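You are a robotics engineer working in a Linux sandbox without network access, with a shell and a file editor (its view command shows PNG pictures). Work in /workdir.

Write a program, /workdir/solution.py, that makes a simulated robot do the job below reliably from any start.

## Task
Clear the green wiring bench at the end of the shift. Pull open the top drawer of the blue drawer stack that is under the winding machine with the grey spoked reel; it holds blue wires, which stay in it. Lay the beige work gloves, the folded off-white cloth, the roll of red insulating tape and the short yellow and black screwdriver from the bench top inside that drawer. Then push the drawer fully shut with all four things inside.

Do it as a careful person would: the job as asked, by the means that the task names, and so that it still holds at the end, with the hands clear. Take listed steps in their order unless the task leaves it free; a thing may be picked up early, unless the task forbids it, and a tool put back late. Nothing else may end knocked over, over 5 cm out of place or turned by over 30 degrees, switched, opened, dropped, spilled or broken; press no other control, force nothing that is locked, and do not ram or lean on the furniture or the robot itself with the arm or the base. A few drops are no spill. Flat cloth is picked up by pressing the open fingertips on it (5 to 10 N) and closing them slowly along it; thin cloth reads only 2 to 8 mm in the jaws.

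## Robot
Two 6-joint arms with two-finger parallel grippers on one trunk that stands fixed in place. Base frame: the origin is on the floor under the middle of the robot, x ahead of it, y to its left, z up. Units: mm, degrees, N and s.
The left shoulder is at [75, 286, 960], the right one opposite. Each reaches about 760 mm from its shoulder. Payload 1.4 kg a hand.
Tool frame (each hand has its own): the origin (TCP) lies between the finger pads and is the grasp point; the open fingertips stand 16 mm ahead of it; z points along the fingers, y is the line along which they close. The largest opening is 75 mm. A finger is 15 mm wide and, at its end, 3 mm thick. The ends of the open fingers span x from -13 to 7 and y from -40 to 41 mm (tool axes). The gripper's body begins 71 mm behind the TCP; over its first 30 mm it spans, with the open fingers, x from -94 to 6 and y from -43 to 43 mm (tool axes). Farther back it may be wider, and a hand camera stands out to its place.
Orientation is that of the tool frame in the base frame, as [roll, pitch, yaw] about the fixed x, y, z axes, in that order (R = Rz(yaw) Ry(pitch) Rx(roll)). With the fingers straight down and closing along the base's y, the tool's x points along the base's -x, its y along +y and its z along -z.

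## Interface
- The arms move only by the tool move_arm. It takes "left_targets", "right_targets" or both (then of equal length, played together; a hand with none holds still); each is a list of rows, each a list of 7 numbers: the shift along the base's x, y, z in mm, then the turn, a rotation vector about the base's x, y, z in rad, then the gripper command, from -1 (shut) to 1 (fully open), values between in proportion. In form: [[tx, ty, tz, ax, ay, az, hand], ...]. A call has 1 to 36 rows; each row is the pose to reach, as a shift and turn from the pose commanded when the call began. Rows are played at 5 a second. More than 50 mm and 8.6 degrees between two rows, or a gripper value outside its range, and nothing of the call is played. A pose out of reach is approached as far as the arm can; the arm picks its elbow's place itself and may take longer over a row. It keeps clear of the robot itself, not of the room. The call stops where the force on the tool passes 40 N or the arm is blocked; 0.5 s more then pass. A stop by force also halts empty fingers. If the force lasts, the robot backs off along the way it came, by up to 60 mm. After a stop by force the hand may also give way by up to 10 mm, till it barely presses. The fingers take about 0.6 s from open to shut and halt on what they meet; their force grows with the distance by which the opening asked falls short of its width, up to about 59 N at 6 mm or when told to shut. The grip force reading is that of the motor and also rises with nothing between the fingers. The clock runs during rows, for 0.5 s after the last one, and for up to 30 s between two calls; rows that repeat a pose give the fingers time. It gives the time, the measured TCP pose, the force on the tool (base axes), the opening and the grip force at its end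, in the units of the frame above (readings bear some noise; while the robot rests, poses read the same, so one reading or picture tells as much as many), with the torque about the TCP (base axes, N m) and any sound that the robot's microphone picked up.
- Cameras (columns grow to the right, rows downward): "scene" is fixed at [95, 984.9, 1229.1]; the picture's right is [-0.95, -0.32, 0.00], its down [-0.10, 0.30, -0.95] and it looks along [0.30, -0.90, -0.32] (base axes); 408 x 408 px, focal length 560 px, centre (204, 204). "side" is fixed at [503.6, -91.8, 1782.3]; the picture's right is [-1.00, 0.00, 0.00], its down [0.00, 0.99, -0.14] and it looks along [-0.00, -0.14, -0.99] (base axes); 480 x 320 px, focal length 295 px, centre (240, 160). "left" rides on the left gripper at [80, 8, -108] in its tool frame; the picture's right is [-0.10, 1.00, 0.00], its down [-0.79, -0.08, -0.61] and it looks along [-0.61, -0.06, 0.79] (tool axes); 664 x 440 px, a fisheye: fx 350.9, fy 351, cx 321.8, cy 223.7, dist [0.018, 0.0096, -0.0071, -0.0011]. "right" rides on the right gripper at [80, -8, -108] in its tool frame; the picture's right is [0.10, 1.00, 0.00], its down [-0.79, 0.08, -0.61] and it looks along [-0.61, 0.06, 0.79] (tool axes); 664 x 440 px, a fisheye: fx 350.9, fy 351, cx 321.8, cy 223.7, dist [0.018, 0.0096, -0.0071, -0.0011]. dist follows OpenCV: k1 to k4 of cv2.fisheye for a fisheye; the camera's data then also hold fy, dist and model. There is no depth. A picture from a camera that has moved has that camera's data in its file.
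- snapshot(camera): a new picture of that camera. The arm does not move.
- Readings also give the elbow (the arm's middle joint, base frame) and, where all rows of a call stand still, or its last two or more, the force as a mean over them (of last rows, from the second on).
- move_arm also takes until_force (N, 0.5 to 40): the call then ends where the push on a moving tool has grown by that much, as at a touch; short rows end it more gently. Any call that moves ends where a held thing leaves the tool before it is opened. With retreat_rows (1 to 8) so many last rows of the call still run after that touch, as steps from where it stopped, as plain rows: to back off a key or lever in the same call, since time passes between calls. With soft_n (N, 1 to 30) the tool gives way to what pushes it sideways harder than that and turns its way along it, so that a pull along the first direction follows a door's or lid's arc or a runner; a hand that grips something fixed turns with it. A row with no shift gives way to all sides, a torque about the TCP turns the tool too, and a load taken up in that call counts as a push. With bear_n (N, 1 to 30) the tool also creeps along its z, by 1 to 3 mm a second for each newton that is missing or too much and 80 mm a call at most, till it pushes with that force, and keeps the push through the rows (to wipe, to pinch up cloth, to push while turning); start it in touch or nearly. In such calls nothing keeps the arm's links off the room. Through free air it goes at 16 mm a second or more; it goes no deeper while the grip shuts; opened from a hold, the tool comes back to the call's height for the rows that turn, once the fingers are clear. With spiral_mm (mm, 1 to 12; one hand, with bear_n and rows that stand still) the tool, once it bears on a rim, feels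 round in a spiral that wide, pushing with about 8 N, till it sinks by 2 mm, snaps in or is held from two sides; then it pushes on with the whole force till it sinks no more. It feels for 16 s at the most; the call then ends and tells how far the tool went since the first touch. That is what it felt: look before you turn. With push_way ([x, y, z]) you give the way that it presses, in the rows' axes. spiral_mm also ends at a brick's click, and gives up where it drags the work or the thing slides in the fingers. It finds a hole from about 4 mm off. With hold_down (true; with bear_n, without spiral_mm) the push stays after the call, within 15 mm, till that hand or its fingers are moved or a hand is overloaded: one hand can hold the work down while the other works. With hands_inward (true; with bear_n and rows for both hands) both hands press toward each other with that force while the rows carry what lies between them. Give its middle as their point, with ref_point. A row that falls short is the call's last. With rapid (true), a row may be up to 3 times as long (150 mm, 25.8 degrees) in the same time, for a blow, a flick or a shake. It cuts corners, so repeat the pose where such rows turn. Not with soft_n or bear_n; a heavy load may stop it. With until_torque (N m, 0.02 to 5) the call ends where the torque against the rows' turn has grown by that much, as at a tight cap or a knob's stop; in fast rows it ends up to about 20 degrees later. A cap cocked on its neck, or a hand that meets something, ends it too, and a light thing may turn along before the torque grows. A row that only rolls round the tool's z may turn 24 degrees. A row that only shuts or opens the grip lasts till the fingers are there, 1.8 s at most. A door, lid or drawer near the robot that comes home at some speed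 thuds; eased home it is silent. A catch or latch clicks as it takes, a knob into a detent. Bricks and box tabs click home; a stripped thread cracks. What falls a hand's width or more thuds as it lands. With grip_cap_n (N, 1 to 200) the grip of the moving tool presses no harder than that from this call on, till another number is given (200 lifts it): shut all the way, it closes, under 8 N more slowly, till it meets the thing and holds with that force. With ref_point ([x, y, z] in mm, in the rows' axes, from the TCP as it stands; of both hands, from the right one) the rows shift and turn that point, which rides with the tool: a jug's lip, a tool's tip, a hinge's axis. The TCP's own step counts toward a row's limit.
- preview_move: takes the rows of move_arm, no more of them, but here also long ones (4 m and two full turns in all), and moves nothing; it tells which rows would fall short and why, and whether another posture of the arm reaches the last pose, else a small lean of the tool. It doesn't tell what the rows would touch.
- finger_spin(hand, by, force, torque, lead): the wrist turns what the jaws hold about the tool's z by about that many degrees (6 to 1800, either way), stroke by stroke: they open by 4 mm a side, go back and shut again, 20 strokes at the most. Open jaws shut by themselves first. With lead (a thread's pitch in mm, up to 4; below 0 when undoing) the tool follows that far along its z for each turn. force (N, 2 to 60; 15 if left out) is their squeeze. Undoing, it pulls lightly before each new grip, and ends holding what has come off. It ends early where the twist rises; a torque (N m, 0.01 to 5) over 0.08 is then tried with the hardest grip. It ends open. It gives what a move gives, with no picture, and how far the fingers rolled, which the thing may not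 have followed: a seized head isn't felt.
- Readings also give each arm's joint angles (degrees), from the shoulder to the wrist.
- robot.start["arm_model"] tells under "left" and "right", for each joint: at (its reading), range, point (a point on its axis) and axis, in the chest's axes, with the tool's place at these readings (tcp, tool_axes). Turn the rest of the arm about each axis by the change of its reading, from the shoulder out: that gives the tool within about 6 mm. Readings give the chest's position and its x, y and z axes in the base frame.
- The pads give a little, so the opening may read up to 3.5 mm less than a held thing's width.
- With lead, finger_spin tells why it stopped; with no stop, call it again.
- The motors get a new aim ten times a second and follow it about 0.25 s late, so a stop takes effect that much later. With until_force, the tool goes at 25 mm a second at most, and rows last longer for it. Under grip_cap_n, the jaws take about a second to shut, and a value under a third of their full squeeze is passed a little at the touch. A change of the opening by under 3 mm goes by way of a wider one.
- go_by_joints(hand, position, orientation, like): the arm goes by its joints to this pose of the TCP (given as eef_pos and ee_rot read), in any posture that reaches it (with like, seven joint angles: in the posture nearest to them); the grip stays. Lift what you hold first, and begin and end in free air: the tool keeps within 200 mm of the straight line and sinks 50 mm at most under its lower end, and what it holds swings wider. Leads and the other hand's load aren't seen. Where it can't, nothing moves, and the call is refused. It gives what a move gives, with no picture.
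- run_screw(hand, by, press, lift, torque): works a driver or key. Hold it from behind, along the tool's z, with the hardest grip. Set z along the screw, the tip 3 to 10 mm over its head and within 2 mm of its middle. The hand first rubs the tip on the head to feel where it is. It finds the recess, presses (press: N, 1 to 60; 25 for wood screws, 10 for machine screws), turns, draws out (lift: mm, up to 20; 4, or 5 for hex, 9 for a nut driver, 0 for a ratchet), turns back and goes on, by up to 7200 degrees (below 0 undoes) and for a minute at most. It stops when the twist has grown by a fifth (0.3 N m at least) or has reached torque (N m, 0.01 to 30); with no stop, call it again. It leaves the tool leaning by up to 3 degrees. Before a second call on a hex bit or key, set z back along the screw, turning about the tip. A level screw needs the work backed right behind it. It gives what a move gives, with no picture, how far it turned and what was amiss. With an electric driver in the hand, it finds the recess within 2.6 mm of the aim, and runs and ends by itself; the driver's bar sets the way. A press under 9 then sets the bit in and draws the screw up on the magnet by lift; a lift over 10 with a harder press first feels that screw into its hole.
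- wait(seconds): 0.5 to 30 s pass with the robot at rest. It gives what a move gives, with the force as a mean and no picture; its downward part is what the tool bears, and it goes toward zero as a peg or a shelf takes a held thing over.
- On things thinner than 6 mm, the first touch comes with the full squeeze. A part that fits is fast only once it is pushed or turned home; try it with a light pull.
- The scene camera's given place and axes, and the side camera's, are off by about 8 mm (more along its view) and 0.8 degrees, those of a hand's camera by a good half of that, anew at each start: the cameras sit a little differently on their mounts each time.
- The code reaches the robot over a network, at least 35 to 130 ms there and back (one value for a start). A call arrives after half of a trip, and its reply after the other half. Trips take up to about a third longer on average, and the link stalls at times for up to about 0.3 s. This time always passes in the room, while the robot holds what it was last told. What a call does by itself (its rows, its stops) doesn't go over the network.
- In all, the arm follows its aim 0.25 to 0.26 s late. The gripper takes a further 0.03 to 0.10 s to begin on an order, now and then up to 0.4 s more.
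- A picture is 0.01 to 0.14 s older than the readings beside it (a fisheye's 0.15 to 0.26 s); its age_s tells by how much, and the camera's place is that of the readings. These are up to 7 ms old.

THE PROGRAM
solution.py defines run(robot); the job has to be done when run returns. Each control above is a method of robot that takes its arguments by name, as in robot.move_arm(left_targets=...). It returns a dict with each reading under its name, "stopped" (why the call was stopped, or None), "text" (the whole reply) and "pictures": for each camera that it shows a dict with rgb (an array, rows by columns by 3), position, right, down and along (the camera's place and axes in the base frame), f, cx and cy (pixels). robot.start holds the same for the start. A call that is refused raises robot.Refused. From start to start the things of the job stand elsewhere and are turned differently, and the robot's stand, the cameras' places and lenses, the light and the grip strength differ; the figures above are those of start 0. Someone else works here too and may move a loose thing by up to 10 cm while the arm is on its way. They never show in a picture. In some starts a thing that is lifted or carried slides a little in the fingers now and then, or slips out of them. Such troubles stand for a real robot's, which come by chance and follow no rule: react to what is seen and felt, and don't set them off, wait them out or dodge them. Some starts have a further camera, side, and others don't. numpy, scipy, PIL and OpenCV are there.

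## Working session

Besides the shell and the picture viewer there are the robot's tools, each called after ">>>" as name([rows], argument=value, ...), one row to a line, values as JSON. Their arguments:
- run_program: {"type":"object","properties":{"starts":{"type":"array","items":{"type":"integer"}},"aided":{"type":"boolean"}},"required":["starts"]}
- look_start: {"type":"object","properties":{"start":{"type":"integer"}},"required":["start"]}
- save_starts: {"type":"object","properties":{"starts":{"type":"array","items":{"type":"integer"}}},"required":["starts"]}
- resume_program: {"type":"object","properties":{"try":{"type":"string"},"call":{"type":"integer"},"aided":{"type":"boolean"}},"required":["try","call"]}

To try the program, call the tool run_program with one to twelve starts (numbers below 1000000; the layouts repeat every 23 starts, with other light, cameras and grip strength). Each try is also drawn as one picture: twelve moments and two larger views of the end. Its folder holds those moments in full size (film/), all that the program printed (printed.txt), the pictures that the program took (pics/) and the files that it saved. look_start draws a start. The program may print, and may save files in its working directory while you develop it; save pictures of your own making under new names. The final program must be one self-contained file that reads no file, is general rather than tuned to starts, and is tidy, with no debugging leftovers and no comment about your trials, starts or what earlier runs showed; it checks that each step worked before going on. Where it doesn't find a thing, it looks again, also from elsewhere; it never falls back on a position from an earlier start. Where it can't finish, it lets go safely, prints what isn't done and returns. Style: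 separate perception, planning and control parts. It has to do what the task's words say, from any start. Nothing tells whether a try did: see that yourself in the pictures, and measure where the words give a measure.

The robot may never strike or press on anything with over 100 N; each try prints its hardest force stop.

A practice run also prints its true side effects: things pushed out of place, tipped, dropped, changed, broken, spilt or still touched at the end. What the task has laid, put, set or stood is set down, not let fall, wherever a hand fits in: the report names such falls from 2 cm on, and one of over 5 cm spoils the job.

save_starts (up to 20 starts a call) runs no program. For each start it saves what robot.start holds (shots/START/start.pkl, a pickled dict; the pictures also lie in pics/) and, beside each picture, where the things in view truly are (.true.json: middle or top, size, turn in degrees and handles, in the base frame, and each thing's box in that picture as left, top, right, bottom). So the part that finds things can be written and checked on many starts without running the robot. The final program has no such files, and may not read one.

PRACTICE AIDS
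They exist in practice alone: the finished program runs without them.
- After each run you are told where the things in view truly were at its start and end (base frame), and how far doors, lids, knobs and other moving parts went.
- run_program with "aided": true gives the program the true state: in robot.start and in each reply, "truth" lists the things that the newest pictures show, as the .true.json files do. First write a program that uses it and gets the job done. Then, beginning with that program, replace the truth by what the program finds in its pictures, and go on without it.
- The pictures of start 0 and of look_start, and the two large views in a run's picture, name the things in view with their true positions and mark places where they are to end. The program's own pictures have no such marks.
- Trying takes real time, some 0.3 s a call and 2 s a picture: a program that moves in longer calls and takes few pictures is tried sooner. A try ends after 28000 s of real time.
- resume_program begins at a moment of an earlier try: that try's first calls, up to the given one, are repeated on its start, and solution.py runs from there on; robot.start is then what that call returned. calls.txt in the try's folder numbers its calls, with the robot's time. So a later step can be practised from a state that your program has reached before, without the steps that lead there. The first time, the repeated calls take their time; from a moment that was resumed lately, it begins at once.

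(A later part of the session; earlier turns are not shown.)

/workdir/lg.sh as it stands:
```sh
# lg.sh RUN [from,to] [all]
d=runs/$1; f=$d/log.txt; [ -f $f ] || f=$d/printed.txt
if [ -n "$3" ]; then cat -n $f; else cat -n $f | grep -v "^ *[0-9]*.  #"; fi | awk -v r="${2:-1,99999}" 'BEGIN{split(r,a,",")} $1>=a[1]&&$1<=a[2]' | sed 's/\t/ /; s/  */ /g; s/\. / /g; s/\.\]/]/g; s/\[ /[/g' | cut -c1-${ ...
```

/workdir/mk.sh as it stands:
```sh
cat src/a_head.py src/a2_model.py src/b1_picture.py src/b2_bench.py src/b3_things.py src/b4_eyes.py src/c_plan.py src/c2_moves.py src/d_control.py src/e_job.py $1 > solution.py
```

```bash
cd /workdir && grep -n "slipped" runs/020_start84/log.txt; sh lg.sh 020_start84 185,300 "" 150; for r in 69 100 81 75; do grep -h "laid\|plan_set_down" runs/020_start$r/log.txt | sed 's/  */ /g; s/\. / /g' | cut -c1-120; done
```

```text
180:the screwdriver slipped from the fingers
 186 look 19 #135 r at [-159 109 921] fits [250 31] d [-0.2 0.7 0.5] [-3.3 -6.3 -0.3] sum [-1.2 1.8 3.8] [-4.8 -1.1 -6.4] drawn 375.9 374.3
 187 in drawer screwdriver 0 None (-78 -203 t0) (-79 -174 t0) (-79 -142 t0) (-79 -113 t0) (80 -205 t0) (83 -173 t0) (82 -145 t0) (80 -113 t0)
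 188 -- search_bench screwdriver #135
 190 look 20 #137 r at [-244 -4 1006] fits [455 0] d [0 0.5 0.2] [4.1 -3.1 -0 ] sum [-1.7 2.6 1.8] [5 -2.6 -9.7] drawn 375.9 374.3
 191 sight NOT screwdriver
 193 look 21 #139 r at [-448 34 1129] fits [351 0] d [0.2 0.2 0.3] [5.3 -3.3 -0.1] sum [2.6 4.2 3.5] [6 -4.5 1 ] drawn 375.9 374.3
 194 sight screwdriver (-455 -125 139) e(0 -4 -0) 
 195 plan_transfer 3.5 s35 [-460 -119 822 49] [1 32 45 46 20 -46]
 198 look 22 #142 r at [-496 -62 963] fits [307 0] d [-0.1 0 0.4] [4.5 -1.3 -0.5] sum [0.7 3.3 3.3] [3.1 -1.6 -5.8] drawn 375.9 374.3
 199 sight screwdriver (-456 -124 142) e(-1 -3 2) 
 202 look 23 #145 r at [-465 -120 857] fits [189 0] d [-0.1 0.2 -0.3] [-3.5 -1 0.9] sum [0.3 3.5 3 ] [0.3 -1.3 -6.6] drawn 375.9 374.3
 203 sight screwdriver (-459 -120 144) e(-4 1 4) 
 214 press 12.4 [-463.9 -115.5 820.3] aim [-464.8 -114.5 793.9]
 217 grip screwdriver 33.3
 219 plan_set_down 1.2 s42 [-130 60 627 15] [47 11 49 25 -25 23]
 221 look 24 #160 r at [-129 50 891] fits [532 0] d [-0.2 1.1 0.4] [0.9 -7.2 -2.9] sum [0.1 6 3.5] [-3.3 -4.2 -6.7] drawn 375.9 374.3
 236 press 12.6 [-128.4 58.5 622 ] aim [-130 60 607.9]
 241 -- search_drawer screwdriver #178
 244 look 25 #181 r at [-152 112 935] fits [257 39] d [0.1 0.4 0.4] [-2 -4.7 1.5] sum [-1.2 2 4.1] [-2.9 0.9 -5.8] drawn 376.4 374.3
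 245 in drawer screwdriver 544 [-156 -112 12 80] (-78 -203 t0) (-79 -174 t0) (-79 -142 t0) (-79 -113 t0) (80 -205 t0) (83 -173 t0) (82 -145 t0) (80 -1
 246 laid screwdriver [-147 -113 37 122] true [-136 67 621] tilt 22 [599.0, 644.0]
 247 == cloth #181 307.1
 248 -- drag cloth #181
 249 plan_drag 8.9 s36 [-428 -79 876 67] [5 57 101 -14 -9 80]
 252 look 26 #184 r at [-411 -150 900] fits [148 0] d [0.3 -0 0.4] [8.2 3.2 -0.4] sum [2.5 4.5 1.6] [10 1.5 -13.4] drawn 376.4 374.3
 253 sight cloth (-415 -301 -1) e(5 -2 -1) 
 257 look 27 #188 r at [-418 -246 853] fits [98 0] d [-0.2 0.4 -0 ] [-3 -3.2 -0.3] sum [2.4 4.9 1.6] [7.9 1.9 -15.5] drawn 376.4 374.3
 258 sight cloth (-420 -297 2) e(0 2 2) 
 269 press 5.7 [-423.6 -239.5 811.7] aim [-423.2 -238.6 787.6]
 272 -- search_bench cloth #200
 275 look 28 #203 r at [-551 62 1060] fits [385 1] d [-0.5 -0.4 0 ] [5.9 0.8 -2.9] sum [-0.1 2.2 2.5] [8.9 -0.5 -8.2] drawn 377.7 374.3
 276 sight cloth (-422 -140 0) e(1 0 -0) 
 277 plan_pinch 4.5 s32 [-478 -104 820 3] [-0 32 43 49 5 0]
 279 look 29 #205 r at [-490 -43 968] fits [318 0] d [0.2 -0.1 -0.3] [0.7 0.7 -0.9] sum [1.8 3.3 3.1] [0.2 3.3 -6.8] drawn 377.7 374.3
 280 sight cloth (-422 -139 -1) e(1 1 -1) 
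 284 look 30 #209 r at [-476 -106 856] fits [200 0] d [-0.2 0.2 -0.2] [1.3 -2.1 0.6] sum [1.6 3.5 2.8] [2.3 2.5 -7.7] drawn 377.7 374.3
 285 sight cloth (-419 -136 1) e(4 4 0) 
 295 press 8.1 [-474.6 -103.6 819.1] aim [-474.7 -101.1 799.3]
 298 grip cloth 8.8
 300 plan_spread 4.0 s67 [-101 75 656 11] [41 20 64 11 4 37]
 laid gloves [-83 182 -30 120.] true [ 70.7 26.9 632 ] tilt 13 [596.0, 669.0]
 laid cloth [-74 66 30 170.] true [-16.3 101.1 629 ] top 675.0 open 0.18
 plan_set_down 5.5 s56 [-130 105 622 15.] [ 43 16 62 33 -33 70.]
 laid tape [-155 -105 80 130.] true [-127.3 89.1 614 ] tilt 0 [605.0, 624.0]
 plan_set_down 13.0 s49 [-110 60 628 15.] [ 43 11 53 40 -22 -108.]
 laid screwdriver [-127 -93 0 82.] true [-105.4 26.2 630 ] tilt 18 [599.0, 661.0]
 laid gloves [-81 184 -53 97.] true [ 74.2 -3.5 632 ] tilt 12 [596.0, 669.0]
 laid cloth [-23 117 10 150.] true [ 89.8 70 628 ] top 672.0 open 0.22
 plan_set_down 4.4 s58 [170 90 628 90.] [ 30 10 54 3 11 -11.]
 laid tape [146 194 65 115.] true [184.6 92.6 614 ] tilt 0 [605.0, 624.0]
 plan_set_down 1.1 s169 [-130 45 632 30.] [ 33 24 95 24 -30 -69.]
 laid screwdriver [-151 -98 22 98.] true [-116.7 58.7 621 ] tilt 0 [605.0, 638.0]
 laid gloves [-81 184 -30 120.] true [ 61.5 38.9 632 ] tilt 13 [596.0, 669.0]
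 laid cloth [-104 36 30 170.] true [-31.8 108.2 635 ] top 680.0 open 0.21
 plan_set_down 7.3 s22 [-170 120 628 90.] [38 12 47 43 1 -6.]
 laid tape [-193 -147 95 145.] true [-154.9 119.5 614 ] tilt 0 [605.0, 624.0]
 plan_set_down 14.9 s41 [-110 30 628 30.] [ 36 9 49 19 -33 42.]
 laid screwdriver [-140 -89 7 84.] true [-111.7 31.1 621 ] tilt 0 [605.0, 638.0]
 laid gloves [-77 188 -30 120.] true [ 56.6 35.4 632 ] tilt 12 [596.0, 669.0]
 laid cloth [-74 66 30 170.] true [ 13.4 98.3 641 ] top 683.0 open 0.2
 plan_set_down 4.9 s35 [-130 105 622 0.] [ 38 11 49 47 -35 81.]
 laid tape [-155 -105 80 130.] true [-124.5 91.9 614 ] tilt 0 [605.0, 624.0]
 plan_set_down 11.0 s23 [-150 60 628 15.] [ 38 3 35 61 -23 -82.]
 laid screwdriver [-167 -133 0 82.] true [-165.5 35.4 621 ] tilt 64 [595.0, 648.0]
```

```bash
cd /workdir && python fake.py "[]" && cp -r src src_021 && echo ok
```

```text
ok
```

>>> run_program(starts=[141,70,73,74,76,79,82,83,85,86,87,89], aided=true)

```text
start 141: the program ran to its end; ended at 340 s after 185 calls; force stops 0; side effects: none; picture: runs/021_start141/film.png
truly, at the start (base frame, mm): blue wire drawer middle [662.0, -251.0, 641.0], slid to 0.0 (shut 0.0, open 400.0); work gloves middle [380.0, -334.0, 813.0], turned 45.0 degrees; wiping cloth middle [424.0, -609.0, 803.0], its own corners [[424.0, -701.0, 801.0], [429.0, -698.0, 803.0], [425.0, -695.0, 804.0], [420.0, -696.0, 806.0]], 27% lying open; insulating tape middle [624.0, -151.0, 809.0], turned 14.0 degrees; stubby screwdriver middle [284.0, -525.0, 816.0], turned 2.0 degrees; terminal crimper power switch middle [210.0, -705.0, 1030.0], turned to 0.0 degrees (shut 0.0, open 90.0); lead coiler zero button middle [652.0, -313.0, 870.0], slid to -0.0 (shut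 0.0, open 4.0); terminal crimper crimp button middle [164.0, -758.0, 1035.0], slid to -0.0 (shut 0.0, open 4.0); terminal crimper ram middle [239.0, -776.0, 925.0], slid to -0.0 (shut 0.0, open 22.0)
truly, at the end (base frame, mm): blue wire drawer middle [662.0, -251.0, 641.0], slid to -0.0 (shut 0.0, open 400.0); work gloves middle [759.0, -347.0, 632.0], turned 38.0 degrees; wiping cloth middle [722.0, -277.0, 629.0], its own corners [[625.0, -291.0, 606.0], [643.0, -260.0, 606.0], [656.0, -315.0, 606.0], [686.0, -338.0, 606.0]], 24% lying open; insulating tape middle [793.0, -207.0, 614.0], turned 29.0 degrees; stubby screwdriver middle [664.0, -432.0, 675.0], turned -39.0 degrees; terminal crimper power switch middle [210.0, -705.0, 1030.0], turned to 0.0 degrees (shut 0.0, open 90.0); terminal crimper crimp button middle [164.0, -758.0, 1035.0], slid to -0.0 (shut 0.0, open 4.0); terminal crimper ram middle [239.0, -776.0, 925.0], slid to -0.0 (shut 0.0, open 22.0)
truly, parts that move: blue wire drawer slides from 0 (shut) to 400 (open) mm: 0 at the start, 0 to 350 on the way, -0 at the end; terminal crimper power switch turns from 0 (shut) to 90 (open) degrees: 0 at the start, 0 to 0 on the way, 0 at the end; lead coiler zero button slides from 0 (shut) to 4 (open) mm: -0 at the start, -0 to -0 on the way, -0 at the end; terminal crimper crimp button slides from 0 (shut) to 4 (open) mm: -0 at the start, -0 to -0 on the way, -0 at the end; terminal crimper ram slides from 0 (shut) to 22 (open) mm: -0 at the start, -0 to -0 on the way, -0 at the end; gland drawer slides from 0 (shut) to 400 (open) mm: 0 at the start, 0 to 0 on the way, 0 at the end; bearing heater power switch turns from 0 (shut) to 90 (open) degrees: 0 at the start, 0 to 0 on the way, 0 at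 the end; bearing heater start button slides from 0 (shut) to 4 (open) mm: -0 at the start, -0 to -0 on the way, -0 at the end
The bench is cleared and the drawer is shut.
clock 339.7 calls 185

start 70: the program ran to its end; ended at 380 s after 215 calls; force stops 0; side effects: none; picture: runs/021_start70/film.png
truly, at the start (base frame, mm): blue wire drawer middle [768.0, -216.0, 641.0], slid to 0.0 (shut 0.0, open 400.0); work gloves middle [486.0, -298.0, 813.0], turned 45.0 degrees; wiping cloth middle [530.0, -573.0, 803.0], its own corners [[530.0, -666.0, 801.0], [535.0, -662.0, 803.0], [532.0, -660.0, 804.0], [526.0, -660.0, 806.0]], 27% lying open; insulating tape middle [750.0, -129.0, 809.0], turned -122.0 degrees; stubby screwdriver middle [366.0, -508.0, 816.0], turned -67.0 degrees; terminal crimper power switch middle [316.0, -670.0, 1030.0], turned to 0.0 degrees (shut 0.0, open 90.0); terminal crimper crimp button middle [270.0, -723.0, 1035.0], slid to -0.0 (shut 0.0, open 4.0)
truly, at the end (base frame, mm): blue wire drawer middle [767.0, -216.0, 641.0], slid to 0.7 (shut 0.0, open 400.0); work gloves middle [899.0, -262.0, 632.0], turned 46.0 degrees; wiping cloth middle [834.0, -203.0, 629.0], its own corners [[809.0, -164.0, 606.0], [897.0, -205.0, 639.0], [814.0, -273.0, 611.0], [843.0, -193.0, 606.0]], 22% lying open; insulating tape middle [742.0, -340.0, 614.0], turned -157.0 degrees; stubby screwdriver middle [832.0, -442.0, 614.0], turned 2.0 degrees; terminal crimper power switch middle [316.0, -670.0, 1030.0], turned to 0.0 degrees (shut 0.0, open 90.0); terminal crimper crimp button middle [270.0, -723.0, 1035.0], slid to -0.0 (shut 0.0, open 4.0); terminal crimper ram middle [345.0, -741.0, 925.0], slid to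 -0.0 (shut 0.0, open 22.0); motor wire middle [-23.0, -823.0, 807.0], turned -135.0 degrees; motor wire middle [-1.0, -844.0, 807.0], turned -132.0 degrees; motor wire middle [19.0, -864.0, 807.0], turned -137.0 degrees; wire tray middle [7.0, -856.0, 807.0], turned -135.0 degrees
truly, parts that move: blue wire drawer slides from 0 (shut) to 400 (open) mm: 0 at the start, 0 to 375.7 on the way, 0.7 at the end; terminal crimper power switch turns from 0 (shut) to 90 (open) degrees: 0 at the start, 0 to 0 on the way, 0 at the end; terminal crimper crimp button slides from 0 (shut) to 4 (open) mm: -0 at the start, -0 to -0 on the way, -0 at the end; terminal crimper ram slides from 0 (shut) to 22 (open) mm: -0 at the start, -0 to -0 on the way, -0 at the end; lead coiler zero button slides from 0 (shut) to 4 (open) mm: -0 at the start, -0 to -0 on the way, -0 at the end; gland drawer slides from 0 (shut) to 400 (open) mm: 0 at the start, 0 to 0 on the way, 0 at the end; bearing heater power switch turns from 0 (shut) to 90 (open) degrees: 0 at the start, 0 to 0 on the way, 0 at the end; solder drawer slides from 0 (shut) to 400 (open) mm: 0 at the start, 0 to 0 on the way, 0 at the end
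! #209 367s l n2 d=[ 0. -3.  0.] p=[ -0.4 -13.1 696.4] F=[-2.3 13.4  6.8] o=11.2 g=28  heard:thud
The bench is cleared and the drawer is shut.
clock 379.7 calls 215

start 73: the program ran to its end; ended at 342 s after 195 calls; force stops 0; side effects: stubby screwdriver was let fall 3 cm into its place; picture: runs/021_start73/film.png
truly, at the start (base frame, mm): blue wire drawer middle [732.0, -181.0, 641.0], slid to 0.0 (shut 0.0, open 400.0); work gloves middle [450.0, -263.0, 813.0], turned 45.0 degrees; wiping cloth middle [495.0, -538.0, 803.0], its own corners [[494.0, -631.0, 801.0], [499.0, -627.0, 803.0], [496.0, -625.0, 804.0], [491.0, -625.0, 806.0]], 27% lying open; insulating tape middle [622.0, -122.0, 809.0], turned -18.0 degrees; stubby screwdriver middle [286.0, -466.0, 816.0], turned 171.0 degrees; terminal crimper power switch middle [281.0, -634.0, 1030.0], turned to 0.0 degrees (shut 0.0, open 90.0); terminal crimper crimp button middle [235.0, -687.0, 1035.0], slid to -0.0 (shut 0.0, open 4.0); terminal crimper ram middle [310.0, -706.0, 925.0], slid to -0.0 (shut 0.0, open 22.0); lead coiler zero button middle [723.0, -242.0, 870.0], slid to -0.0 (shut 0.0, open 4.0)
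truly, at the end (base frame, mm): blue wire drawer middle [732.0, -180.0, 641.0], slid to 0.8 (shut 0.0, open 400.0); work gloves middle [867.0, -233.0, 632.0], turned 37.0 degrees; wiping cloth middle [809.0, -176.0, 625.0], its own corners [[811.0, -86.0, 608.0], [805.0, -92.0, 607.0], [806.0, -98.0, 606.0], [790.0, -111.0, 606.0]], 22% lying open; insulating tape middle [701.0, -307.0, 614.0], turned -79.0 degrees; stubby screwdriver middle [704.0, -386.0, 621.0], turned -75.0 degrees; terminal crimper power switch middle [281.0, -634.0, 1030.0], turned to 0.0 degrees (shut 0.0, open 90.0); terminal crimper crimp button middle [235.0, -687.0, 1035.0], slid to -0.0 (shut 0.0, open 4.0); terminal crimper ram middle [310.0, -706.0, 925.0], slid to -0.0 (shut 0.0, open 22.0); motor wire middle [-59.0, -788.0, 807.0], turned -135.0 degrees; motor wire middle [-37.0, -808.0, 807.0], turned -132.0 degrees; motor wire middle [-16.0, -828.0, 807.0], turned -137.0 degrees; wire tray middle [-28.0, -820.0, 807.0], turned -135.0 degrees; motor wire middle [5.0, -853.0, 807.0], turned -138.0 degrees
truly, parts that move: blue wire drawer slides from 0 (shut) to 400 (open) mm: 0 at the start, 0 to 373.9 on the way, 0.8 at the end; terminal crimper power switch turns from 0 (shut) to 90 (open) degrees: 0 at the start, 0 to 0 on the way, 0 at the end; terminal crimper crimp button slides from 0 (shut) to 4 (open) mm: -0 at the start, -0 to -0 on the way, -0 at the end; terminal crimper ram slides from 0 (shut) to 22 (open) mm: -0 at the start, -0 to -0 on the way, -0 at the end; lead coiler zero button slides from 0 (shut) to 4 (open) mm: -0 at the start, -0 to -0 on the way, -0 at the end; gland drawer slides from 0 (shut) to 400 (open) mm: 0 at the start, 0 to 0 on the way, 0 at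 the end; bearing heater power switch turns from 0 (shut) to 90 (open) degrees: 0 at the start, 0 to 0 on the way, 0 at the end; lead coiler crank turns from 0 (shut) to 360 (open) degrees: 0 at the start, 0 to 0 on the way, 0 at the end
The bench is cleared and the drawer is shut.
clock 342.5 calls 195

start 74: the program ran to its end; ended at 402 s after 225 calls; force stops 1, the hardest at 40 N; side effects: none; picture: runs/021_start74/film.png
truly, at the start (base frame, mm): blue wire drawer middle [732.0, -181.0, 641.0], slid to 0.0 (shut 0.0, open 400.0); work gloves middle [450.0, -263.0, 813.0], turned 45.0 degrees; wiping cloth middle [495.0, -538.0, 803.0], its own corners [[494.0, -631.0, 801.0], [499.0, -627.0, 803.0], [496.0, -625.0, 804.0], [491.0, -625.0, 806.0]], 27% lying open; insulating tape middle [701.0, -139.0, 809.0], turned 28.0 degrees; stubby screwdriver middle [258.0, -449.0, 816.0], turned -147.0 degrees; terminal crimper power switch middle [281.0, -634.0, 1030.0], turned to 0.0 degrees (shut 0.0, open 90.0); lead coiler zero button middle [723.0, -242.0, 870.0], slid to -0.0 (shut 0.0, open 4.0)
truly, at the end (base frame, mm): blue wire drawer middle [732.0, -180.0, 641.0], slid to 0.6 (shut 0.0, open 400.0); work gloves middle [861.0, -232.0, 632.0], turned 37.0 degrees; wiping cloth middle [812.0, -178.0, 632.0], its own corners [[801.0, -107.0, 606.0], [804.0, -118.0, 606.0], [806.0, -107.0, 609.0], [797.0, -114.0, 608.0]], 23% lying open; insulating tape middle [701.0, -303.0, 614.0], turned -18.0 degrees; stubby screwdriver middle [701.0, -381.0, 621.0], turned -89.0 degrees; terminal crimper power switch middle [281.0, -634.0, 1030.0], turned to 0.0 degrees (shut 0.0, open 90.0); terminal crimper crimp button middle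 [235.0, -687.0, 1035.0], slid to -0.0 (shut 0.0, open 4.0); terminal crimper ram middle [310.0, -706.0, 925.0], slid to -0.0 (shut 0.0, open 22.0); motor wire middle [-59.0, -788.0, 807.0], turned -135.0 degrees; motor wire middle [-37.0, -808.0, 807.0], turned -132.0 degrees; motor wire middle [-16.0, -828.0, 807.0], turned -137.0 degrees; wire tray middle [-28.0, -820.0, 807.0], turned -135.0 degrees; motor wire middle [5.0, -853.0, 807.0], turned -138.0 degrees
truly, parts that move: blue wire drawer slides from 0 (shut) to 400 (open) mm: 0 at the start, 0 to 372.4 on the way, 0.6 at the end; terminal crimper power switch turns from 0 (shut) to 90 (open) degrees: 0 at the start, 0 to 0 on the way, 0 at the end; lead coiler zero button slides from 0 (shut) to 4 (open) mm: -0 at the start, -0 to -0 on the way, -0 at the end; terminal crimper crimp button slides from 0 (shut) to 4 (open) mm: -0 at the start, -0 to -0 on the way, -0 at the end; terminal crimper ram slides from 0 (shut) to 22 (open) mm: -0 at the start, -0 to -0 on the way, -0 at the end; gland drawer slides from 0 (shut) to 400 (open) mm: 0 at the start, 0 to 0 on the way, 0 at the end; bearing heater power switch turns from 0 (shut) to 90 (open) degrees: 0 at the start, 0 to 0 on the way, 0 at the end; bearing heater start button slides from 0 (shut) to 4 (open) mm: -0 at the start, -0 to -0 on the way, -0 at the end
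! #10 27s l n1 d=[ -4.6   3.7 -15.1] p=[ 36.1  -6.5 723.3] F=[ 0.8 -0.6 -0.5] o=55.9 g=0 stopped in row 1 (left hand): the force on the tool passed its limit at 40 N (the readings
the left arm was stopped: stopped in row 1 (left hand): the force on the tool passed its limit at 40 N (the readings are from after the stop); the commanded pose is now the measured one
! #217 388s l n2 d=[ 0.  -3.1 -0. ] p=[ 29.6  -3.2 713.8] F=[-4.7 13.7  7.7] o=11.3 g=27  heard:thud
The bench is cleared and the drawer is shut.
clock 402.0 calls 225

start 76: the program ran to its end; ended at 359 s after 212 calls; force stops 0; side effects: none; picture: runs/021_start76/film.png
truly, at the start (base frame, mm): blue wire drawer middle [732.0, -181.0, 641.0], slid to 0.0 (shut 0.0, open 400.0); work gloves middle [450.0, -263.0, 813.0], turned 45.0 degrees; wiping cloth middle [495.0, -538.0, 803.0], its own corners [[494.0, -631.0, 801.0], [499.0, -627.0, 803.0], [496.0, -625.0, 804.0], [491.0, -625.0, 806.0]], 27% lying open; insulating tape middle [655.0, -76.0, 809.0], turned -163.0 degrees; stubby screwdriver middle [224.0, -477.0, 816.0], turned 138.0 degrees; terminal crimper power switch middle [281.0, -634.0, 1030.0], turned to 0.0 degrees (shut 0.0, open 90.0); lead coiler zero button middle [723.0, -242.0, 870.0], slid to -0.0 (shut 0.0, open 4.0)
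truly, at the end (base frame, mm): blue wire drawer middle [731.0, -180.0, 641.0], slid to 1.0 (shut 0.0, open 400.0); work gloves middle [887.0, -234.0, 632.0], turned 39.0 degrees; wiping cloth middle [808.0, -220.0, 643.0], its own corners [[750.0, -273.0, 606.0], [782.0, -273.0, 639.0], [793.0, -249.0, 637.0], [809.0, -252.0, 643.0]], 19% lying open; insulating tape middle [703.0, -297.0, 614.0], turned 161.0 degrees; stubby screwdriver middle [698.0, -380.0, 621.0], turned -88.0 degrees; terminal crimper power switch middle [281.0, -634.0, 1030.0], turned to 0.0 degrees (shut 0.0, open 90.0); terminal crimper crimp button middle [235.0, -687.0, 1035.0], slid to -0.0 (shut 0.0, open 4.0); terminal crimper ram middle [310.0, -706.0, 925.0], slid to -0.0 (shut 0.0, open 22.0); motor wire middle [-59.0, -788.0, 807.0], turned -135.0 degrees; motor wire middle [-37.0, -808.0, 807.0], turned -132.0 degrees; motor wire middle [-16.0, -828.0, 807.0], turned -137.0 degrees; wire tray middle [-28.0, -820.0, 807.0], turned -135.0 degrees; motor wire middle [5.0, -853.0, 807.0], turned -138.0 degrees
truly, parts that move: blue wire drawer slides from 0 (shut) to 400 (open) mm: 0 at the start, 0 to 373.2 on the way, 1 at the end; terminal crimper power switch turns from 0 (shut) to 90 (open) degrees: 0 at the start, 0 to 0 on the way, 0 at the end; lead coiler zero button slides from 0 (shut) to 4 (open) mm: -0 at the start, -0 to -0 on the way, -0 at the end; terminal crimper crimp button slides from 0 (shut) to 4 (open) mm: -0 at the start, -0 to -0 on the way, -0 at the end; terminal crimper ram slides from 0 (shut) to 22 (open) mm: -0 at the start, -0 to -0 on the way, -0 at the end; gland drawer slides from 0 (shut) to 400 (open) mm: 0 at the start, 0 to 0 on the way, 0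 at the end; bearing heater power switch turns from 0 (shut) to 90 (open) degrees: 0 at the start, 0 to 0 on the way, 0 at the end; lead coiler crank turns from 0 (shut) to 360 (open) degrees: 0 at the start, 0 to 0 on the way, 0 at the end
the tape has moved
! #204 345s l n2 d=[-0.1 -3.   0. ] p=[ 41.9 -14.7 694.1] F=[-2.8 11.4  5.4] o=10.9 g=28  heard:thud
The bench is cleared and the drawer is shut.
clock 359.2 calls 212

start 79: the program ran to its end; ended at 380 s after 219 calls; force stops 0; side effects: none; picture: runs/021_start79/film.png
truly, at the start (base frame, mm): blue wire drawer middle [732.0, -181.0, 641.0], slid to 0.0 (shut 0.0, open 400.0); work gloves middle [450.0, -263.0, 813.0], turned 45.0 degrees; wiping cloth middle [495.0, -538.0, 803.0], its own corners [[494.0, -631.0, 801.0], [499.0, -627.0, 803.0], [496.0, -625.0, 804.0], [491.0, -625.0, 806.0]], 27% lying open; insulating tape middle [667.0, -180.0, 809.0], turned -129.0 degrees; stubby screwdriver middle [295.0, -413.0, 816.0], turned 88.0 degrees; terminal crimper power switch middle [281.0, -634.0, 1030.0], turned to 0.0 degrees (shut 0.0, open 90.0); lead coiler zero button middle [723.0, -242.0, 870.0], slid to -0.0 (shut 0.0, open 4.0); terminal crimper crimp button middle [235.0, -687.0, 1035.0], slid to -0.0 (shut 0.0, open 4.0)
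truly, at the end (base frame, mm): blue wire drawer middle [731.0, -180.0, 641.0], slid to 1.1 (shut 0.0, open 400.0); work gloves middle [864.0, -241.0, 632.0], turned 36.0 degrees; wiping cloth middle [810.0, -176.0, 629.0], its own corners [[795.0, -130.0, 606.0], [795.0, -132.0, 607.0], [784.0, -117.0, 606.0], [757.0, -154.0, 606.0]], 23% lying open; insulating tape middle [703.0, -304.0, 614.0], turned -129.0 degrees; stubby screwdriver middle [700.0, -388.0, 621.0], turned -73.0 degrees; terminal crimper power switch middle [281.0, -634.0, 1030.0], turned to 0.0 degrees (shut 0.0, open 90.0); terminal crimper crimp button middle [235.0, -687.0, 1035.0], slid to -0.0 (shut 0.0, open 4.0); terminal crimper ram middle [310.0, -706.0, 925.0], slid to -0.0 (shut 0.0, open 22.0); motor wire middle [-59.0, -788.0, 807.0], turned -135.0 degrees; motor wire middle [-37.0, -808.0, 807.0], turned -132.0 degrees; motor wire middle [-16.0, -828.0, 807.0], turned -137.0 degrees; wire tray middle [-28.0, -820.0, 807.0], turned -135.0 degrees; motor wire middle [5.0, -853.0, 807.0], turned -138.0 degrees
truly, parts that move: blue wire drawer slides from 0 (shut) to 400 (open) mm: 0 at the start, 0 to 376.6 on the way, 1.1 at the end; terminal crimper power switch turns from 0 (shut) to 90 (open) degrees: 0 at the start, 0 to 0 on the way, 0 at the end; lead coiler zero button slides from 0 (shut) to 4 (open) mm: -0 at the start, -0 to -0 on the way, -0 at the end; terminal crimper crimp button slides from 0 (shut) to 4 (open) mm: -0 at the start, -0 to -0 on the way, -0 at the end; terminal crimper ram slides from 0 (shut) to 22 (open) mm: -0 at the start, -0 to -0 on the way, -0 at the end; gland drawer slides from 0 (shut) to 400 (open) mm: 0 at the start, 0 to 0 on the way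, 0 at the end; bearing heater power switch turns from 0 (shut) to 90 (open) degrees: 0 at the start, 0 to 0 on the way, 0 at the end; bearing heater start button slides from 0 (shut) to 4 (open) mm: -0 at the start, -0 to -0 on the way, -0 at the end
The bench is cleared and the drawer is shut.
clock 379.9 calls 219

start 82: the program ran to its end; ended at 391 s after 221 calls; force stops 0; side effects: none; picture: runs/021_start82/film.png
truly, at the start (base frame, mm): blue wire drawer middle [732.0, -181.0, 641.0], slid to 0.0 (shut 0.0, open 400.0); work gloves middle [450.0, -263.0, 813.0], turned 45.0 degrees; wiping cloth middle [495.0, -538.0, 803.0], its own corners [[494.0, -631.0, 801.0], [499.0, -627.0, 803.0], [496.0, -625.0, 804.0], [491.0, -625.0, 806.0]], 27% lying open; insulating tape middle [648.0, -111.0, 809.0], turned 105.0 degrees; stubby screwdriver middle [353.0, -480.0, 816.0], turned 98.0 degrees; terminal crimper power switch middle [281.0, -634.0, 1030.0], turned to 0.0 degrees (shut 0.0, open 90.0); lead coiler zero button middle [723.0, -242.0, 870.0], slid to -0.0 (shut 0.0, open 4.0); terminal crimper crimp button middle [235.0, -687.0, 1035.0], slid to -0.0 (shut 0.0, open 4.0)
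truly, at the end (base frame, mm): blue wire drawer middle [731.0, -180.0, 641.0], slid to 1.1 (shut 0.0, open 400.0); work gloves middle [860.0, -210.0, 633.0], turned 40.0 degrees; wiping cloth middle [807.0, -180.0, 639.0], its own corners [[795.0, -108.0, 606.0], [795.0, -116.0, 606.0], [790.0, -110.0, 606.0], [790.0, -113.0, 606.0]], 20% lying open; insulating tape middle [701.0, -309.0, 614.0], turned 61.0 degrees; stubby screwdriver middle [754.0, -336.0, 625.0], turned 143.0 degrees; terminal crimper power switch middle [281.0, -634.0, 1030.0], turned to 0.0 degrees (shut 0.0, open 90.0); terminal crimper crimp button middle [235.0, -687.0, 1035.0], slid to -0.0 (shut 0.0, open 4.0); terminal crimper ram middle [310.0, -706.0, 925.0], slid to -0.0 (shut 0.0, open 22.0); motor wire middle [-59.0, -788.0, 807.0], turned -135.0 degrees; motor wire middle [-37.0, -808.0, 807.0], turned -132.0 degrees; motor wire middle [-16.0, -828.0, 807.0], turned -137.0 degrees; wire tray middle [-28.0, -820.0, 807.0], turned -135.0 degrees
truly, parts that move: blue wire drawer slides from 0 (shut) to 400 (open) mm: 0 at the start, 0 to 375.1 on the way, 1.1 at the end; terminal crimper power switch turns from 0 (shut) to 90 (open) degrees: 0 at the start, 0 to 0 on the way, 0 at the end; lead coiler zero button slides from 0 (shut) to 4 (open) mm: -0 at the start, -0 to -0 on the way, -0 at the end; terminal crimper crimp button slides from 0 (shut) to 4 (open) mm: -0 at the start, -0 to -0 on the way, -0 at the end; terminal crimper ram slides from 0 (shut) to 22 (open) mm: -0 at the start, -0 to -0 on the way, -0 at the end; gland drawer slides from 0 (shut) to 400 (open) mm: 0 at the start, 0 to 0 on the way, 0 at the end; bearing heater power switch turns from 0 (shut) to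 90 (open) degrees: 0 at the start, 0 to 0 on the way, 0 at the end; solder drawer slides from 0 (shut) to 400 (open) mm: 0 at the start, 0 to 0 on the way, 0 at the end
the screwdriver did not get down into the drawer
the screwdriver did not get down into the drawer
! #213 378s l n2 d=[ 0.  -3.1  0. ] p=[ 37.3  -7.1 709.4] F=[-3.1 13.8  7.1] o=11.0 g=29  heard:thud
The bench is cleared and the drawer is shut.
clock 391.4 calls 221

start 83: the program ran to its end; ended at 439 s after 246 calls; force stops 0; side effects: none; picture: runs/021_start83/film.png
truly, at the start (base frame, mm): blue wire drawer middle [732.0, -181.0, 641.0], slid to 0.0 (shut 0.0, open 400.0); work gloves middle [450.0, -263.0, 813.0], turned 45.0 degrees; wiping cloth middle [495.0, -538.0, 803.0], its own corners [[494.0, -631.0, 801.0], [499.0, -627.0, 803.0], [496.0, -625.0, 804.0], [491.0, -625.0, 806.0]], 27% lying open; insulating tape middle [679.0, -103.0, 809.0], turned -18.0 degrees; stubby screwdriver middle [267.0, -464.0, 816.0], turned 94.0 degrees; terminal crimper power switch middle [281.0, -634.0, 1030.0], turned to 0.0 degrees (shut 0.0, open 90.0); lead coiler zero button middle [723.0, -242.0, 870.0], slid to -0.0 (shut 0.0, open 4.0); terminal crimper crimp button middle [235.0, -687.0, 1035.0], slid to -0.0 (shut 0.0, open 4.0)
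truly, at the end (base frame, mm): blue wire drawer middle [732.0, -180.0, 641.0], slid to 0.8 (shut 0.0, open 400.0); work gloves middle [857.0, -214.0, 632.0], turned 45.0 degrees; wiping cloth middle [820.0, -176.0, 637.0], its own corners [[803.0, -142.0, 606.0], [793.0, -145.0, 606.0], [782.0, -141.0, 606.0], [775.0, -138.0, 606.0]], 21% lying open; insulating tape middle [701.0, -303.0, 614.0], turned -78.0 degrees; stubby screwdriver middle [702.0, -380.0, 621.0], turned -74.0 degrees; terminal crimper power switch middle [281.0, -634.0, 1030.0], turned to 0.0 degrees (shut 0.0, open 90.0); terminal crimper crimp button middle [235.0, -687.0, 1035.0], slid to -0.0 (shut 0.0, open 4.0); terminal crimper ram middle [310.0, -706.0, 925.0], slid to -0.0 (shut 0.0, open 22.0); motor wire middle [-59.0, -788.0, 807.0], turned -135.0 degrees; motor wire middle [-37.0, -808.0, 807.0], turned -132.0 degrees; motor wire middle [-16.0, -828.0, 807.0], turned -137.0 degrees; wire tray middle [-28.0, -820.0, 807.0], turned -135.0 degrees; motor wire middle [5.0, -853.0, 807.0], turned -138.0 degrees
truly, parts that move: blue wire drawer slides from 0 (shut) to 400 (open) mm: 0 at the start, 0 to 375.4 on the way, 0.8 at the end; terminal crimper power switch turns from 0 (shut) to 90 (open) degrees: 0 at the start, 0 to 0 on the way, 0 at the end; lead coiler zero button slides from 0 (shut) to 4 (open) mm: -0 at the start, -0 to -0 on the way, -0 at the end; terminal crimper crimp button slides from 0 (shut) to 4 (open) mm: -0 at the start, -0 to -0 on the way, -0 at the end; terminal crimper ram slides from 0 (shut) to 22 (open) mm: -0 at the start, -0 to -0 on the way, -0 at the end; gland drawer slides from 0 (shut) to 400 (open) mm: 0 at the start, 0 to 0 on the way,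 0 at the end; bearing heater power switch turns from 0 (shut) to 90 (open) degrees: 0 at the start, 0 to 0 on the way, 0 at the end; lead coiler crank turns from 0 (shut) to 360 (open) degrees: 0 at the start, 0 to 0 on the way, 0 at the end
! #163 297s r n6 d=[-0.   0.1 60.3] p=[-529.9  -89.2  874.6] F=[ 0.6 -2.  -0.5] o=5.1 g=0 stopped in row 6 (right hand): the held thing left the tool; the commanded pose is now the
the screwdriver slipped from the fingers
the screwdriver has moved
! #237 425s l n2 d=[ 0.  -3.1  0. ] p=[ 37.8  -4.2 703.8] F=[-2.8 11.6  5. ] o=11.3 g=31  heard:thud
The bench is cleared and the drawer is shut.
clock 439.2 calls 246

start 85: the program ran to its end; ended at 397 s after 231 calls; force stops 0; side effects: none; picture: runs/021_start85/film.png
truly, at the start (base frame, mm): blue wire drawer middle [732.0, -181.0, 641.0], slid to 0.0 (shut 0.0, open 400.0); work gloves middle [450.0, -263.0, 813.0], turned 45.0 degrees; wiping cloth middle [495.0, -538.0, 803.0], its own corners [[494.0, -631.0, 801.0], [499.0, -627.0, 803.0], [496.0, -625.0, 804.0], [491.0, -625.0, 806.0]], 27% lying open; insulating tape middle [655.0, -151.0, 809.0], turned 76.0 degrees; stubby screwdriver middle [283.0, -423.0, 816.0], turned -170.0 degrees; terminal crimper power switch middle [281.0, -634.0, 1030.0], turned to 0.0 degrees (shut 0.0, open 90.0); lead coiler zero button middle [723.0, -242.0, 870.0], slid to -0.0 (shut 0.0, open 4.0)
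truly, at the end (base frame, mm): blue wire drawer middle [732.0, -180.0, 641.0], slid to 0.8 (shut 0.0, open 400.0); work gloves middle [869.0, -228.0, 632.0], turned 35.0 degrees; wiping cloth middle [797.0, -198.0, 637.0], its own corners [[751.0, -252.0, 606.0], [766.0, -249.0, 607.0], [790.0, -243.0, 643.0], [781.0, -246.0, 642.0]], 16% lying open; insulating tape middle [706.0, -289.0, 614.0], turned 50.0 degrees; stubby screwdriver middle [725.0, -371.0, 621.0], turned -59.0 degrees; terminal crimper power switch middle [281.0, -634.0, 1030.0], turned to 0.0 degrees (shut 0.0, open 90.0); terminal crimper ram middle [310.0, -706.0, 925.0], slid to -0.0 (shut 0.0, open 22.0); motor wire middle [-59.0, -788.0, 807.0], turned -135.0 degrees; motor wire middle [-37.0, -808.0, 807.0], turned -132.0 degrees; motor wire middle [-16.0, -828.0, 807.0], turned -137.0 degrees; wire tray middle [-28.0, -820.0, 807.0], turned -135.0 degrees; motor wire middle [5.0, -853.0, 807.0], turned -138.0 degrees
truly, parts that move: blue wire drawer slides from 0 (shut) to 400 (open) mm: 0 at the start, 0 to 370.3 on the way, 0.8 at the end; terminal crimper power switch turns from 0 (shut) to 90 (open) degrees: 0 at the start, 0 to 0 on the way, 0 at the end; lead coiler zero button slides from 0 (shut) to 4 (open) mm: -0 at the start, -0 to -0 on the way, -0 at the end; terminal crimper ram slides from 0 (shut) to 22 (open) mm: -0 at the start, -0 to -0 on the way, -0 at the end; gland drawer slides from 0 (shut) to 400 (open) mm: 0 at the start, 0 to 0 on the way, 0 at the end; bearing heater start button slides from 0 (shut) to 4 (open) mm: -0 at the start, -0 to -0 on the way, -0 at the end; bearing heater power switch turns from 0 (shut) to 90 (open) degrees: 0 at the start,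 0 to 0 on the way, 0 at the end; lead coiler crank turns from 0 (shut) to 360 (open) degrees: 0 at the start, 0 to 0 on the way, 0 at the end
the tape has moved
! #222 382s l n2 d=[-0.  -3.1  0. ] p=[ 29.2  -9.3 708. ] F=[-5.7 16.7  9.5] o=11.2 g=32  heard:thud
The bench is cleared and the drawer is shut.
clock 397.2 calls 231

start 86: the program ran to its end; ended at 358 s after 207 calls; force stops 0; side effects: none; picture: runs/021_start86/film.png
truly, at the start (base frame, mm): blue wire drawer middle [732.0, -181.0, 641.0], slid to 0.0 (shut 0.0, open 400.0); work gloves middle [450.0, -263.0, 813.0], turned 45.0 degrees; wiping cloth middle [495.0, -538.0, 803.0], its own corners [[494.0, -631.0, 801.0], [499.0, -627.0, 803.0], [496.0, -625.0, 804.0], [491.0, -625.0, 806.0]], 27% lying open; insulating tape middle [686.0, -157.0, 809.0], turned 14.0 degrees; stubby screwdriver middle [264.0, -431.0, 816.0], turned 124.0 degrees; terminal crimper power switch middle [281.0, -634.0, 1030.0], turned to 0.0 degrees (shut 0.0, open 90.0); lead coiler zero button middle [723.0, -242.0, 870.0], slid to -0.0 (shut 0.0, open 4.0); terminal crimper crimp button middle [235.0, -687.0, 1035.0], slid to -0.0 (shut 0.0, open 4.0)
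truly, at the end (base frame, mm): blue wire drawer middle [732.0, -181.0, 641.0], slid to 0.5 (shut 0.0, open 400.0); work gloves middle [860.0, -228.0, 632.0], turned 39.0 degrees; wiping cloth middle [818.0, -181.0, 635.0], its own corners [[803.0, -94.0, 606.0], [799.0, -103.0, 606.0], [811.0, -120.0, 606.0], [803.0, -129.0, 607.0]], 21% lying open; insulating tape middle [702.0, -306.0, 614.0], turned -42.0 degrees; stubby screwdriver middle [703.0, -377.0, 628.0], turned -88.0 degrees; terminal crimper power switch middle [281.0, -634.0, 1030.0], turned to 0.0 degrees (shut 0.0, open 90.0); terminal crimper crimp button middle [235.0, -687.0, 1035.0], slid to -0.0 (shut 0.0, open 4.0); terminal crimper ram middle [310.0, -706.0, 925.0], slid to -0.0 (shut 0.0, open 22.0); motor wire middle [-59.0, -788.0, 807.0], turned -135.0 degrees; motor wire middle [-37.0, -808.0, 807.0], turned -132.0 degrees; motor wire middle [-16.0, -828.0, 807.0], turned -137.0 degrees; wire tray middle [-28.0, -820.0, 807.0], turned -135.0 degrees; motor wire middle [5.0, -853.0, 807.0], turned -138.0 degrees
truly, parts that move: blue wire drawer slides from 0 (shut) to 400 (open) mm: 0 at the start, 0 to 374.9 on the way, 0.5 at the end; terminal crimper power switch turns from 0 (shut) to 90 (open) degrees: 0 at the start, 0 to 0 on the way, 0 at the end; lead coiler zero button slides from 0 (shut) to 4 (open) mm: -0 at the start, -0 to -0 on the way, -0 at the end; terminal crimper crimp button slides from 0 (shut) to 4 (open) mm: -0 at the start, -0 to -0 on the way, -0 at the end; terminal crimper ram slides from 0 (shut) to 22 (open) mm: -0 at the start, -0 to -0 on the way, -0 at the end; gland drawer slides from 0 (shut) to 400 (open) mm: 0 at the start, 0 to 0 on the way, 0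 at the end; bearing heater power switch turns from 0 (shut) to 90 (open) degrees: 0 at the start, 0 to 0 on the way, 0 at the end; lead coiler crank turns from 0 (shut) to 360 (open) degrees: 0 at the start, 0 to 0 on the way, 0 at the end
The bench is cleared and the drawer is shut.
clock 357.9 calls 207

start 87: the program ran to its end; ended at 505 s after 272 calls; force stops 0; side effects: none; picture: runs/021_start87/film.png
truly, at the start (base frame, mm): blue wire drawer middle [746.0, 190.0, 641.0], slid to 0.0 (shut 0.0, open 400.0); work gloves middle [604.0, -67.0, 813.0], turned 90.0 degrees; wiping cloth middle [830.0, -230.0, 803.0], its own corners [[896.0, -296.0, 801.0], [897.0, -290.0, 803.0], [893.0, -291.0, 804.0], [889.0, -295.0, 806.0]], 27% lying open; insulating tape middle [626.0, 182.0, 809.0], turned -154.0 degrees; stubby screwdriver middle [587.0, -339.0, 816.0], turned 180.0 degrees
truly, at the end (base frame, mm): blue wire drawer middle [746.0, 190.0, 641.0], slid to 0.0 (shut 0.0, open 400.0); work gloves middle [875.0, 251.0, 632.0], turned 86.0 degrees; wiping cloth middle [847.0, 194.0, 658.0], its own corners [[893.0, 209.0, 665.0], [888.0, 196.0, 661.0], [867.0, 161.0, 645.0], [878.0, 152.0, 646.0]], 13% lying open; insulating tape middle [823.0, 334.0, 631.0], turned -118.0 degrees; stubby screwdriver middle [834.0, 54.0, 621.0], turned -178.0 degrees
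truly, parts that move: blue wire drawer slides from 0 (shut) to 400 (open) mm: 0 at the start, 0 to 372.9 on the way, 0 at the end; lead coiler zero button slides from 0 (shut) to 4 (open) mm: -0 at the start, -0 to -0 on the way, -0 at the end; gland drawer slides from 0 (shut) to 400 (open) mm: 0 at the start, 0 to 0 on the way, 0 at the end; bearing heater power switch turns from 0 (shut) to 90 (open) degrees: 0 at the start, 0 to 0 on the way, 0 at the end; solder drawer slides from 0 (shut) to 400 (open) mm: 0 at the start, 0 to 0 on the way, 0 at the end; bearing heater start button slides from 0 (shut) to 4 (open) mm: -0 at the start, -0 to -0 on the way, -0 at the end; lead coiler crank turns from 0 (shut) to 360 (open) degrees: 0 at the start, 0 to 0 on the way, 0 at the end; terminal crimper power switch turns from 0 (shut) to 90 (open) degrees: 0 at the start, 0 to 0 on the way, 0 at the end
! #264 488s l n2 d=[-0. -3. -0.] p=[ -0.2 -13.5 689.3] F=[0.3 6.8 5.2] o=10.4 g=30  heard:thud
The bench is cleared and the drawer is shut.
clock 505.1 calls 272

start 89: the program ran to its end; ended at 440 s after 251 calls; force stops 2, the hardest at 40 N; side effects: none; picture: runs/021_start89/film.png
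truly, at the start (base frame, mm): blue wire drawer middle [732.0, -322.0, 641.0], slid to 0.0 (shut 0.0, open 400.0); work gloves middle [450.0, -404.0, 813.0], turned 45.0 degrees; wiping cloth middle [495.0, -679.0, 803.0], its own corners [[494.0, -772.0, 801.0], [499.0, -768.0, 803.0], [496.0, -766.0, 804.0], [491.0, -766.0, 806.0]], 27% lying open; insulating tape middle [730.0, -246.0, 809.0], turned -21.0 degrees; stubby screwdriver middle [260.0, -604.0, 816.0], turned -140.0 degrees; terminal crimper power switch middle [281.0, -776.0, 1030.0], turned to 0.0 degrees (shut 0.0, open 90.0); lead coiler zero button middle [723.0, -383.0, 870.0], slid to -0.0 (shut 0.0, open 4.0)
truly, at the end (base frame, mm): blue wire drawer middle [732.0, -322.0, 641.0], slid to 0.0 (shut 0.0, open 400.0); work gloves middle [898.0, -388.0, 632.0], turned 39.0 degrees; wiping cloth middle [856.0, -336.0, 636.0], its own corners [[912.0, -337.0, 640.0], [928.0, -342.0, 645.0], [938.0, -342.0, 649.0], [938.0, -340.0, 655.0]], 21% lying open; insulating tape middle [708.0, -447.0, 614.0], turned -55.0 degrees; stubby screwdriver middle [700.0, -534.0, 621.0], turned -88.0 degrees; terminal crimper power switch middle [281.0, -776.0, 1030.0], turned to 0.0 degrees (shut 0.0, open 90.0); terminal crimper crimp button middle [235.0, -829.0, 1035.0], slid to -0.0 (shut 0.0, open 4.0); terminal crimper ram middle [310.0, -847.0, 925.0], slid to -0.0 (shut 0.0, open 22.0)
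truly, parts that move: blue wire drawer slides from 0 (shut) to 400 (open) mm: 0 at the start, 0 to 379.4 on the way, 0 at the end; terminal crimper power switch turns from 0 (shut) to 90 (open) degrees: 0 at the start, 0 to 0 on the way, 0 at the end; lead coiler zero button slides from 0 (shut) to 4 (open) mm: -0 at the start, -0 to -0 on the way, -0 at the end; terminal crimper crimp button slides from 0 (shut) to 4 (open) mm: -0 at the start, -0 to -0 on the way, -0 at the end; terminal crimper ram slides from 0 (shut) to 22 (open) mm: -0 at the start, -0 to -0 on the way, -0 at the end; gland drawer slides from 0 (shut) to 400 (open) mm: 0 at the start, 0 to 0 on the way, 0 at the end; bearing heater power switch turns from 0 (shut) to 90 (open) degrees: 0 at the start, 0 to 0 on the way, 0 at the end; solder drawer slides from 0 (shut) to 400 (open) mm: 0 at the start, 0 to 0 on the way, 0 at the end
! #14 37s l n3 d=[0. 0. 0.] p=[ -3.1 371.7 703.4] F=[-0.2 -0.2  0.2] o=34.9 g=0  left hand out of reach, approached as far as the arm can:row 1 (row 1: the arm can't take that pose from this posture
! #40 94s l n2 d=[ 0.3 -3.6 -0.1] p=[-246.3   -6.8  828. ] F=[1.1 5.6 1.3] o=61.9 g=0 stopped in row 2 (left hand): the force on the tool passed its limit at 40 N (the readings
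the left arm was stopped: stopped in row 2 (left hand): the force on the tool passed its limit at 40 N (the readings are from after the stop); the commanded pose is now the measured one
! #56 118s l n2 d=[-0.3 -3.5 -0.4] p=[-247.1   -6.9  828.6] F=[0.1 5.4 1.1] o=61.9 g=0 stopped in row 2 (left hand): the force on the tool passed its limit at 40 N (the readings
the left arm was stopped: stopped in row 2 (left hand): the force on the tool passed its limit at 40 N (the readings are from after the stop); the commanded pose is now the measured one
The bench is cleared and the drawer is shut.
clock 440.0 calls 251
```

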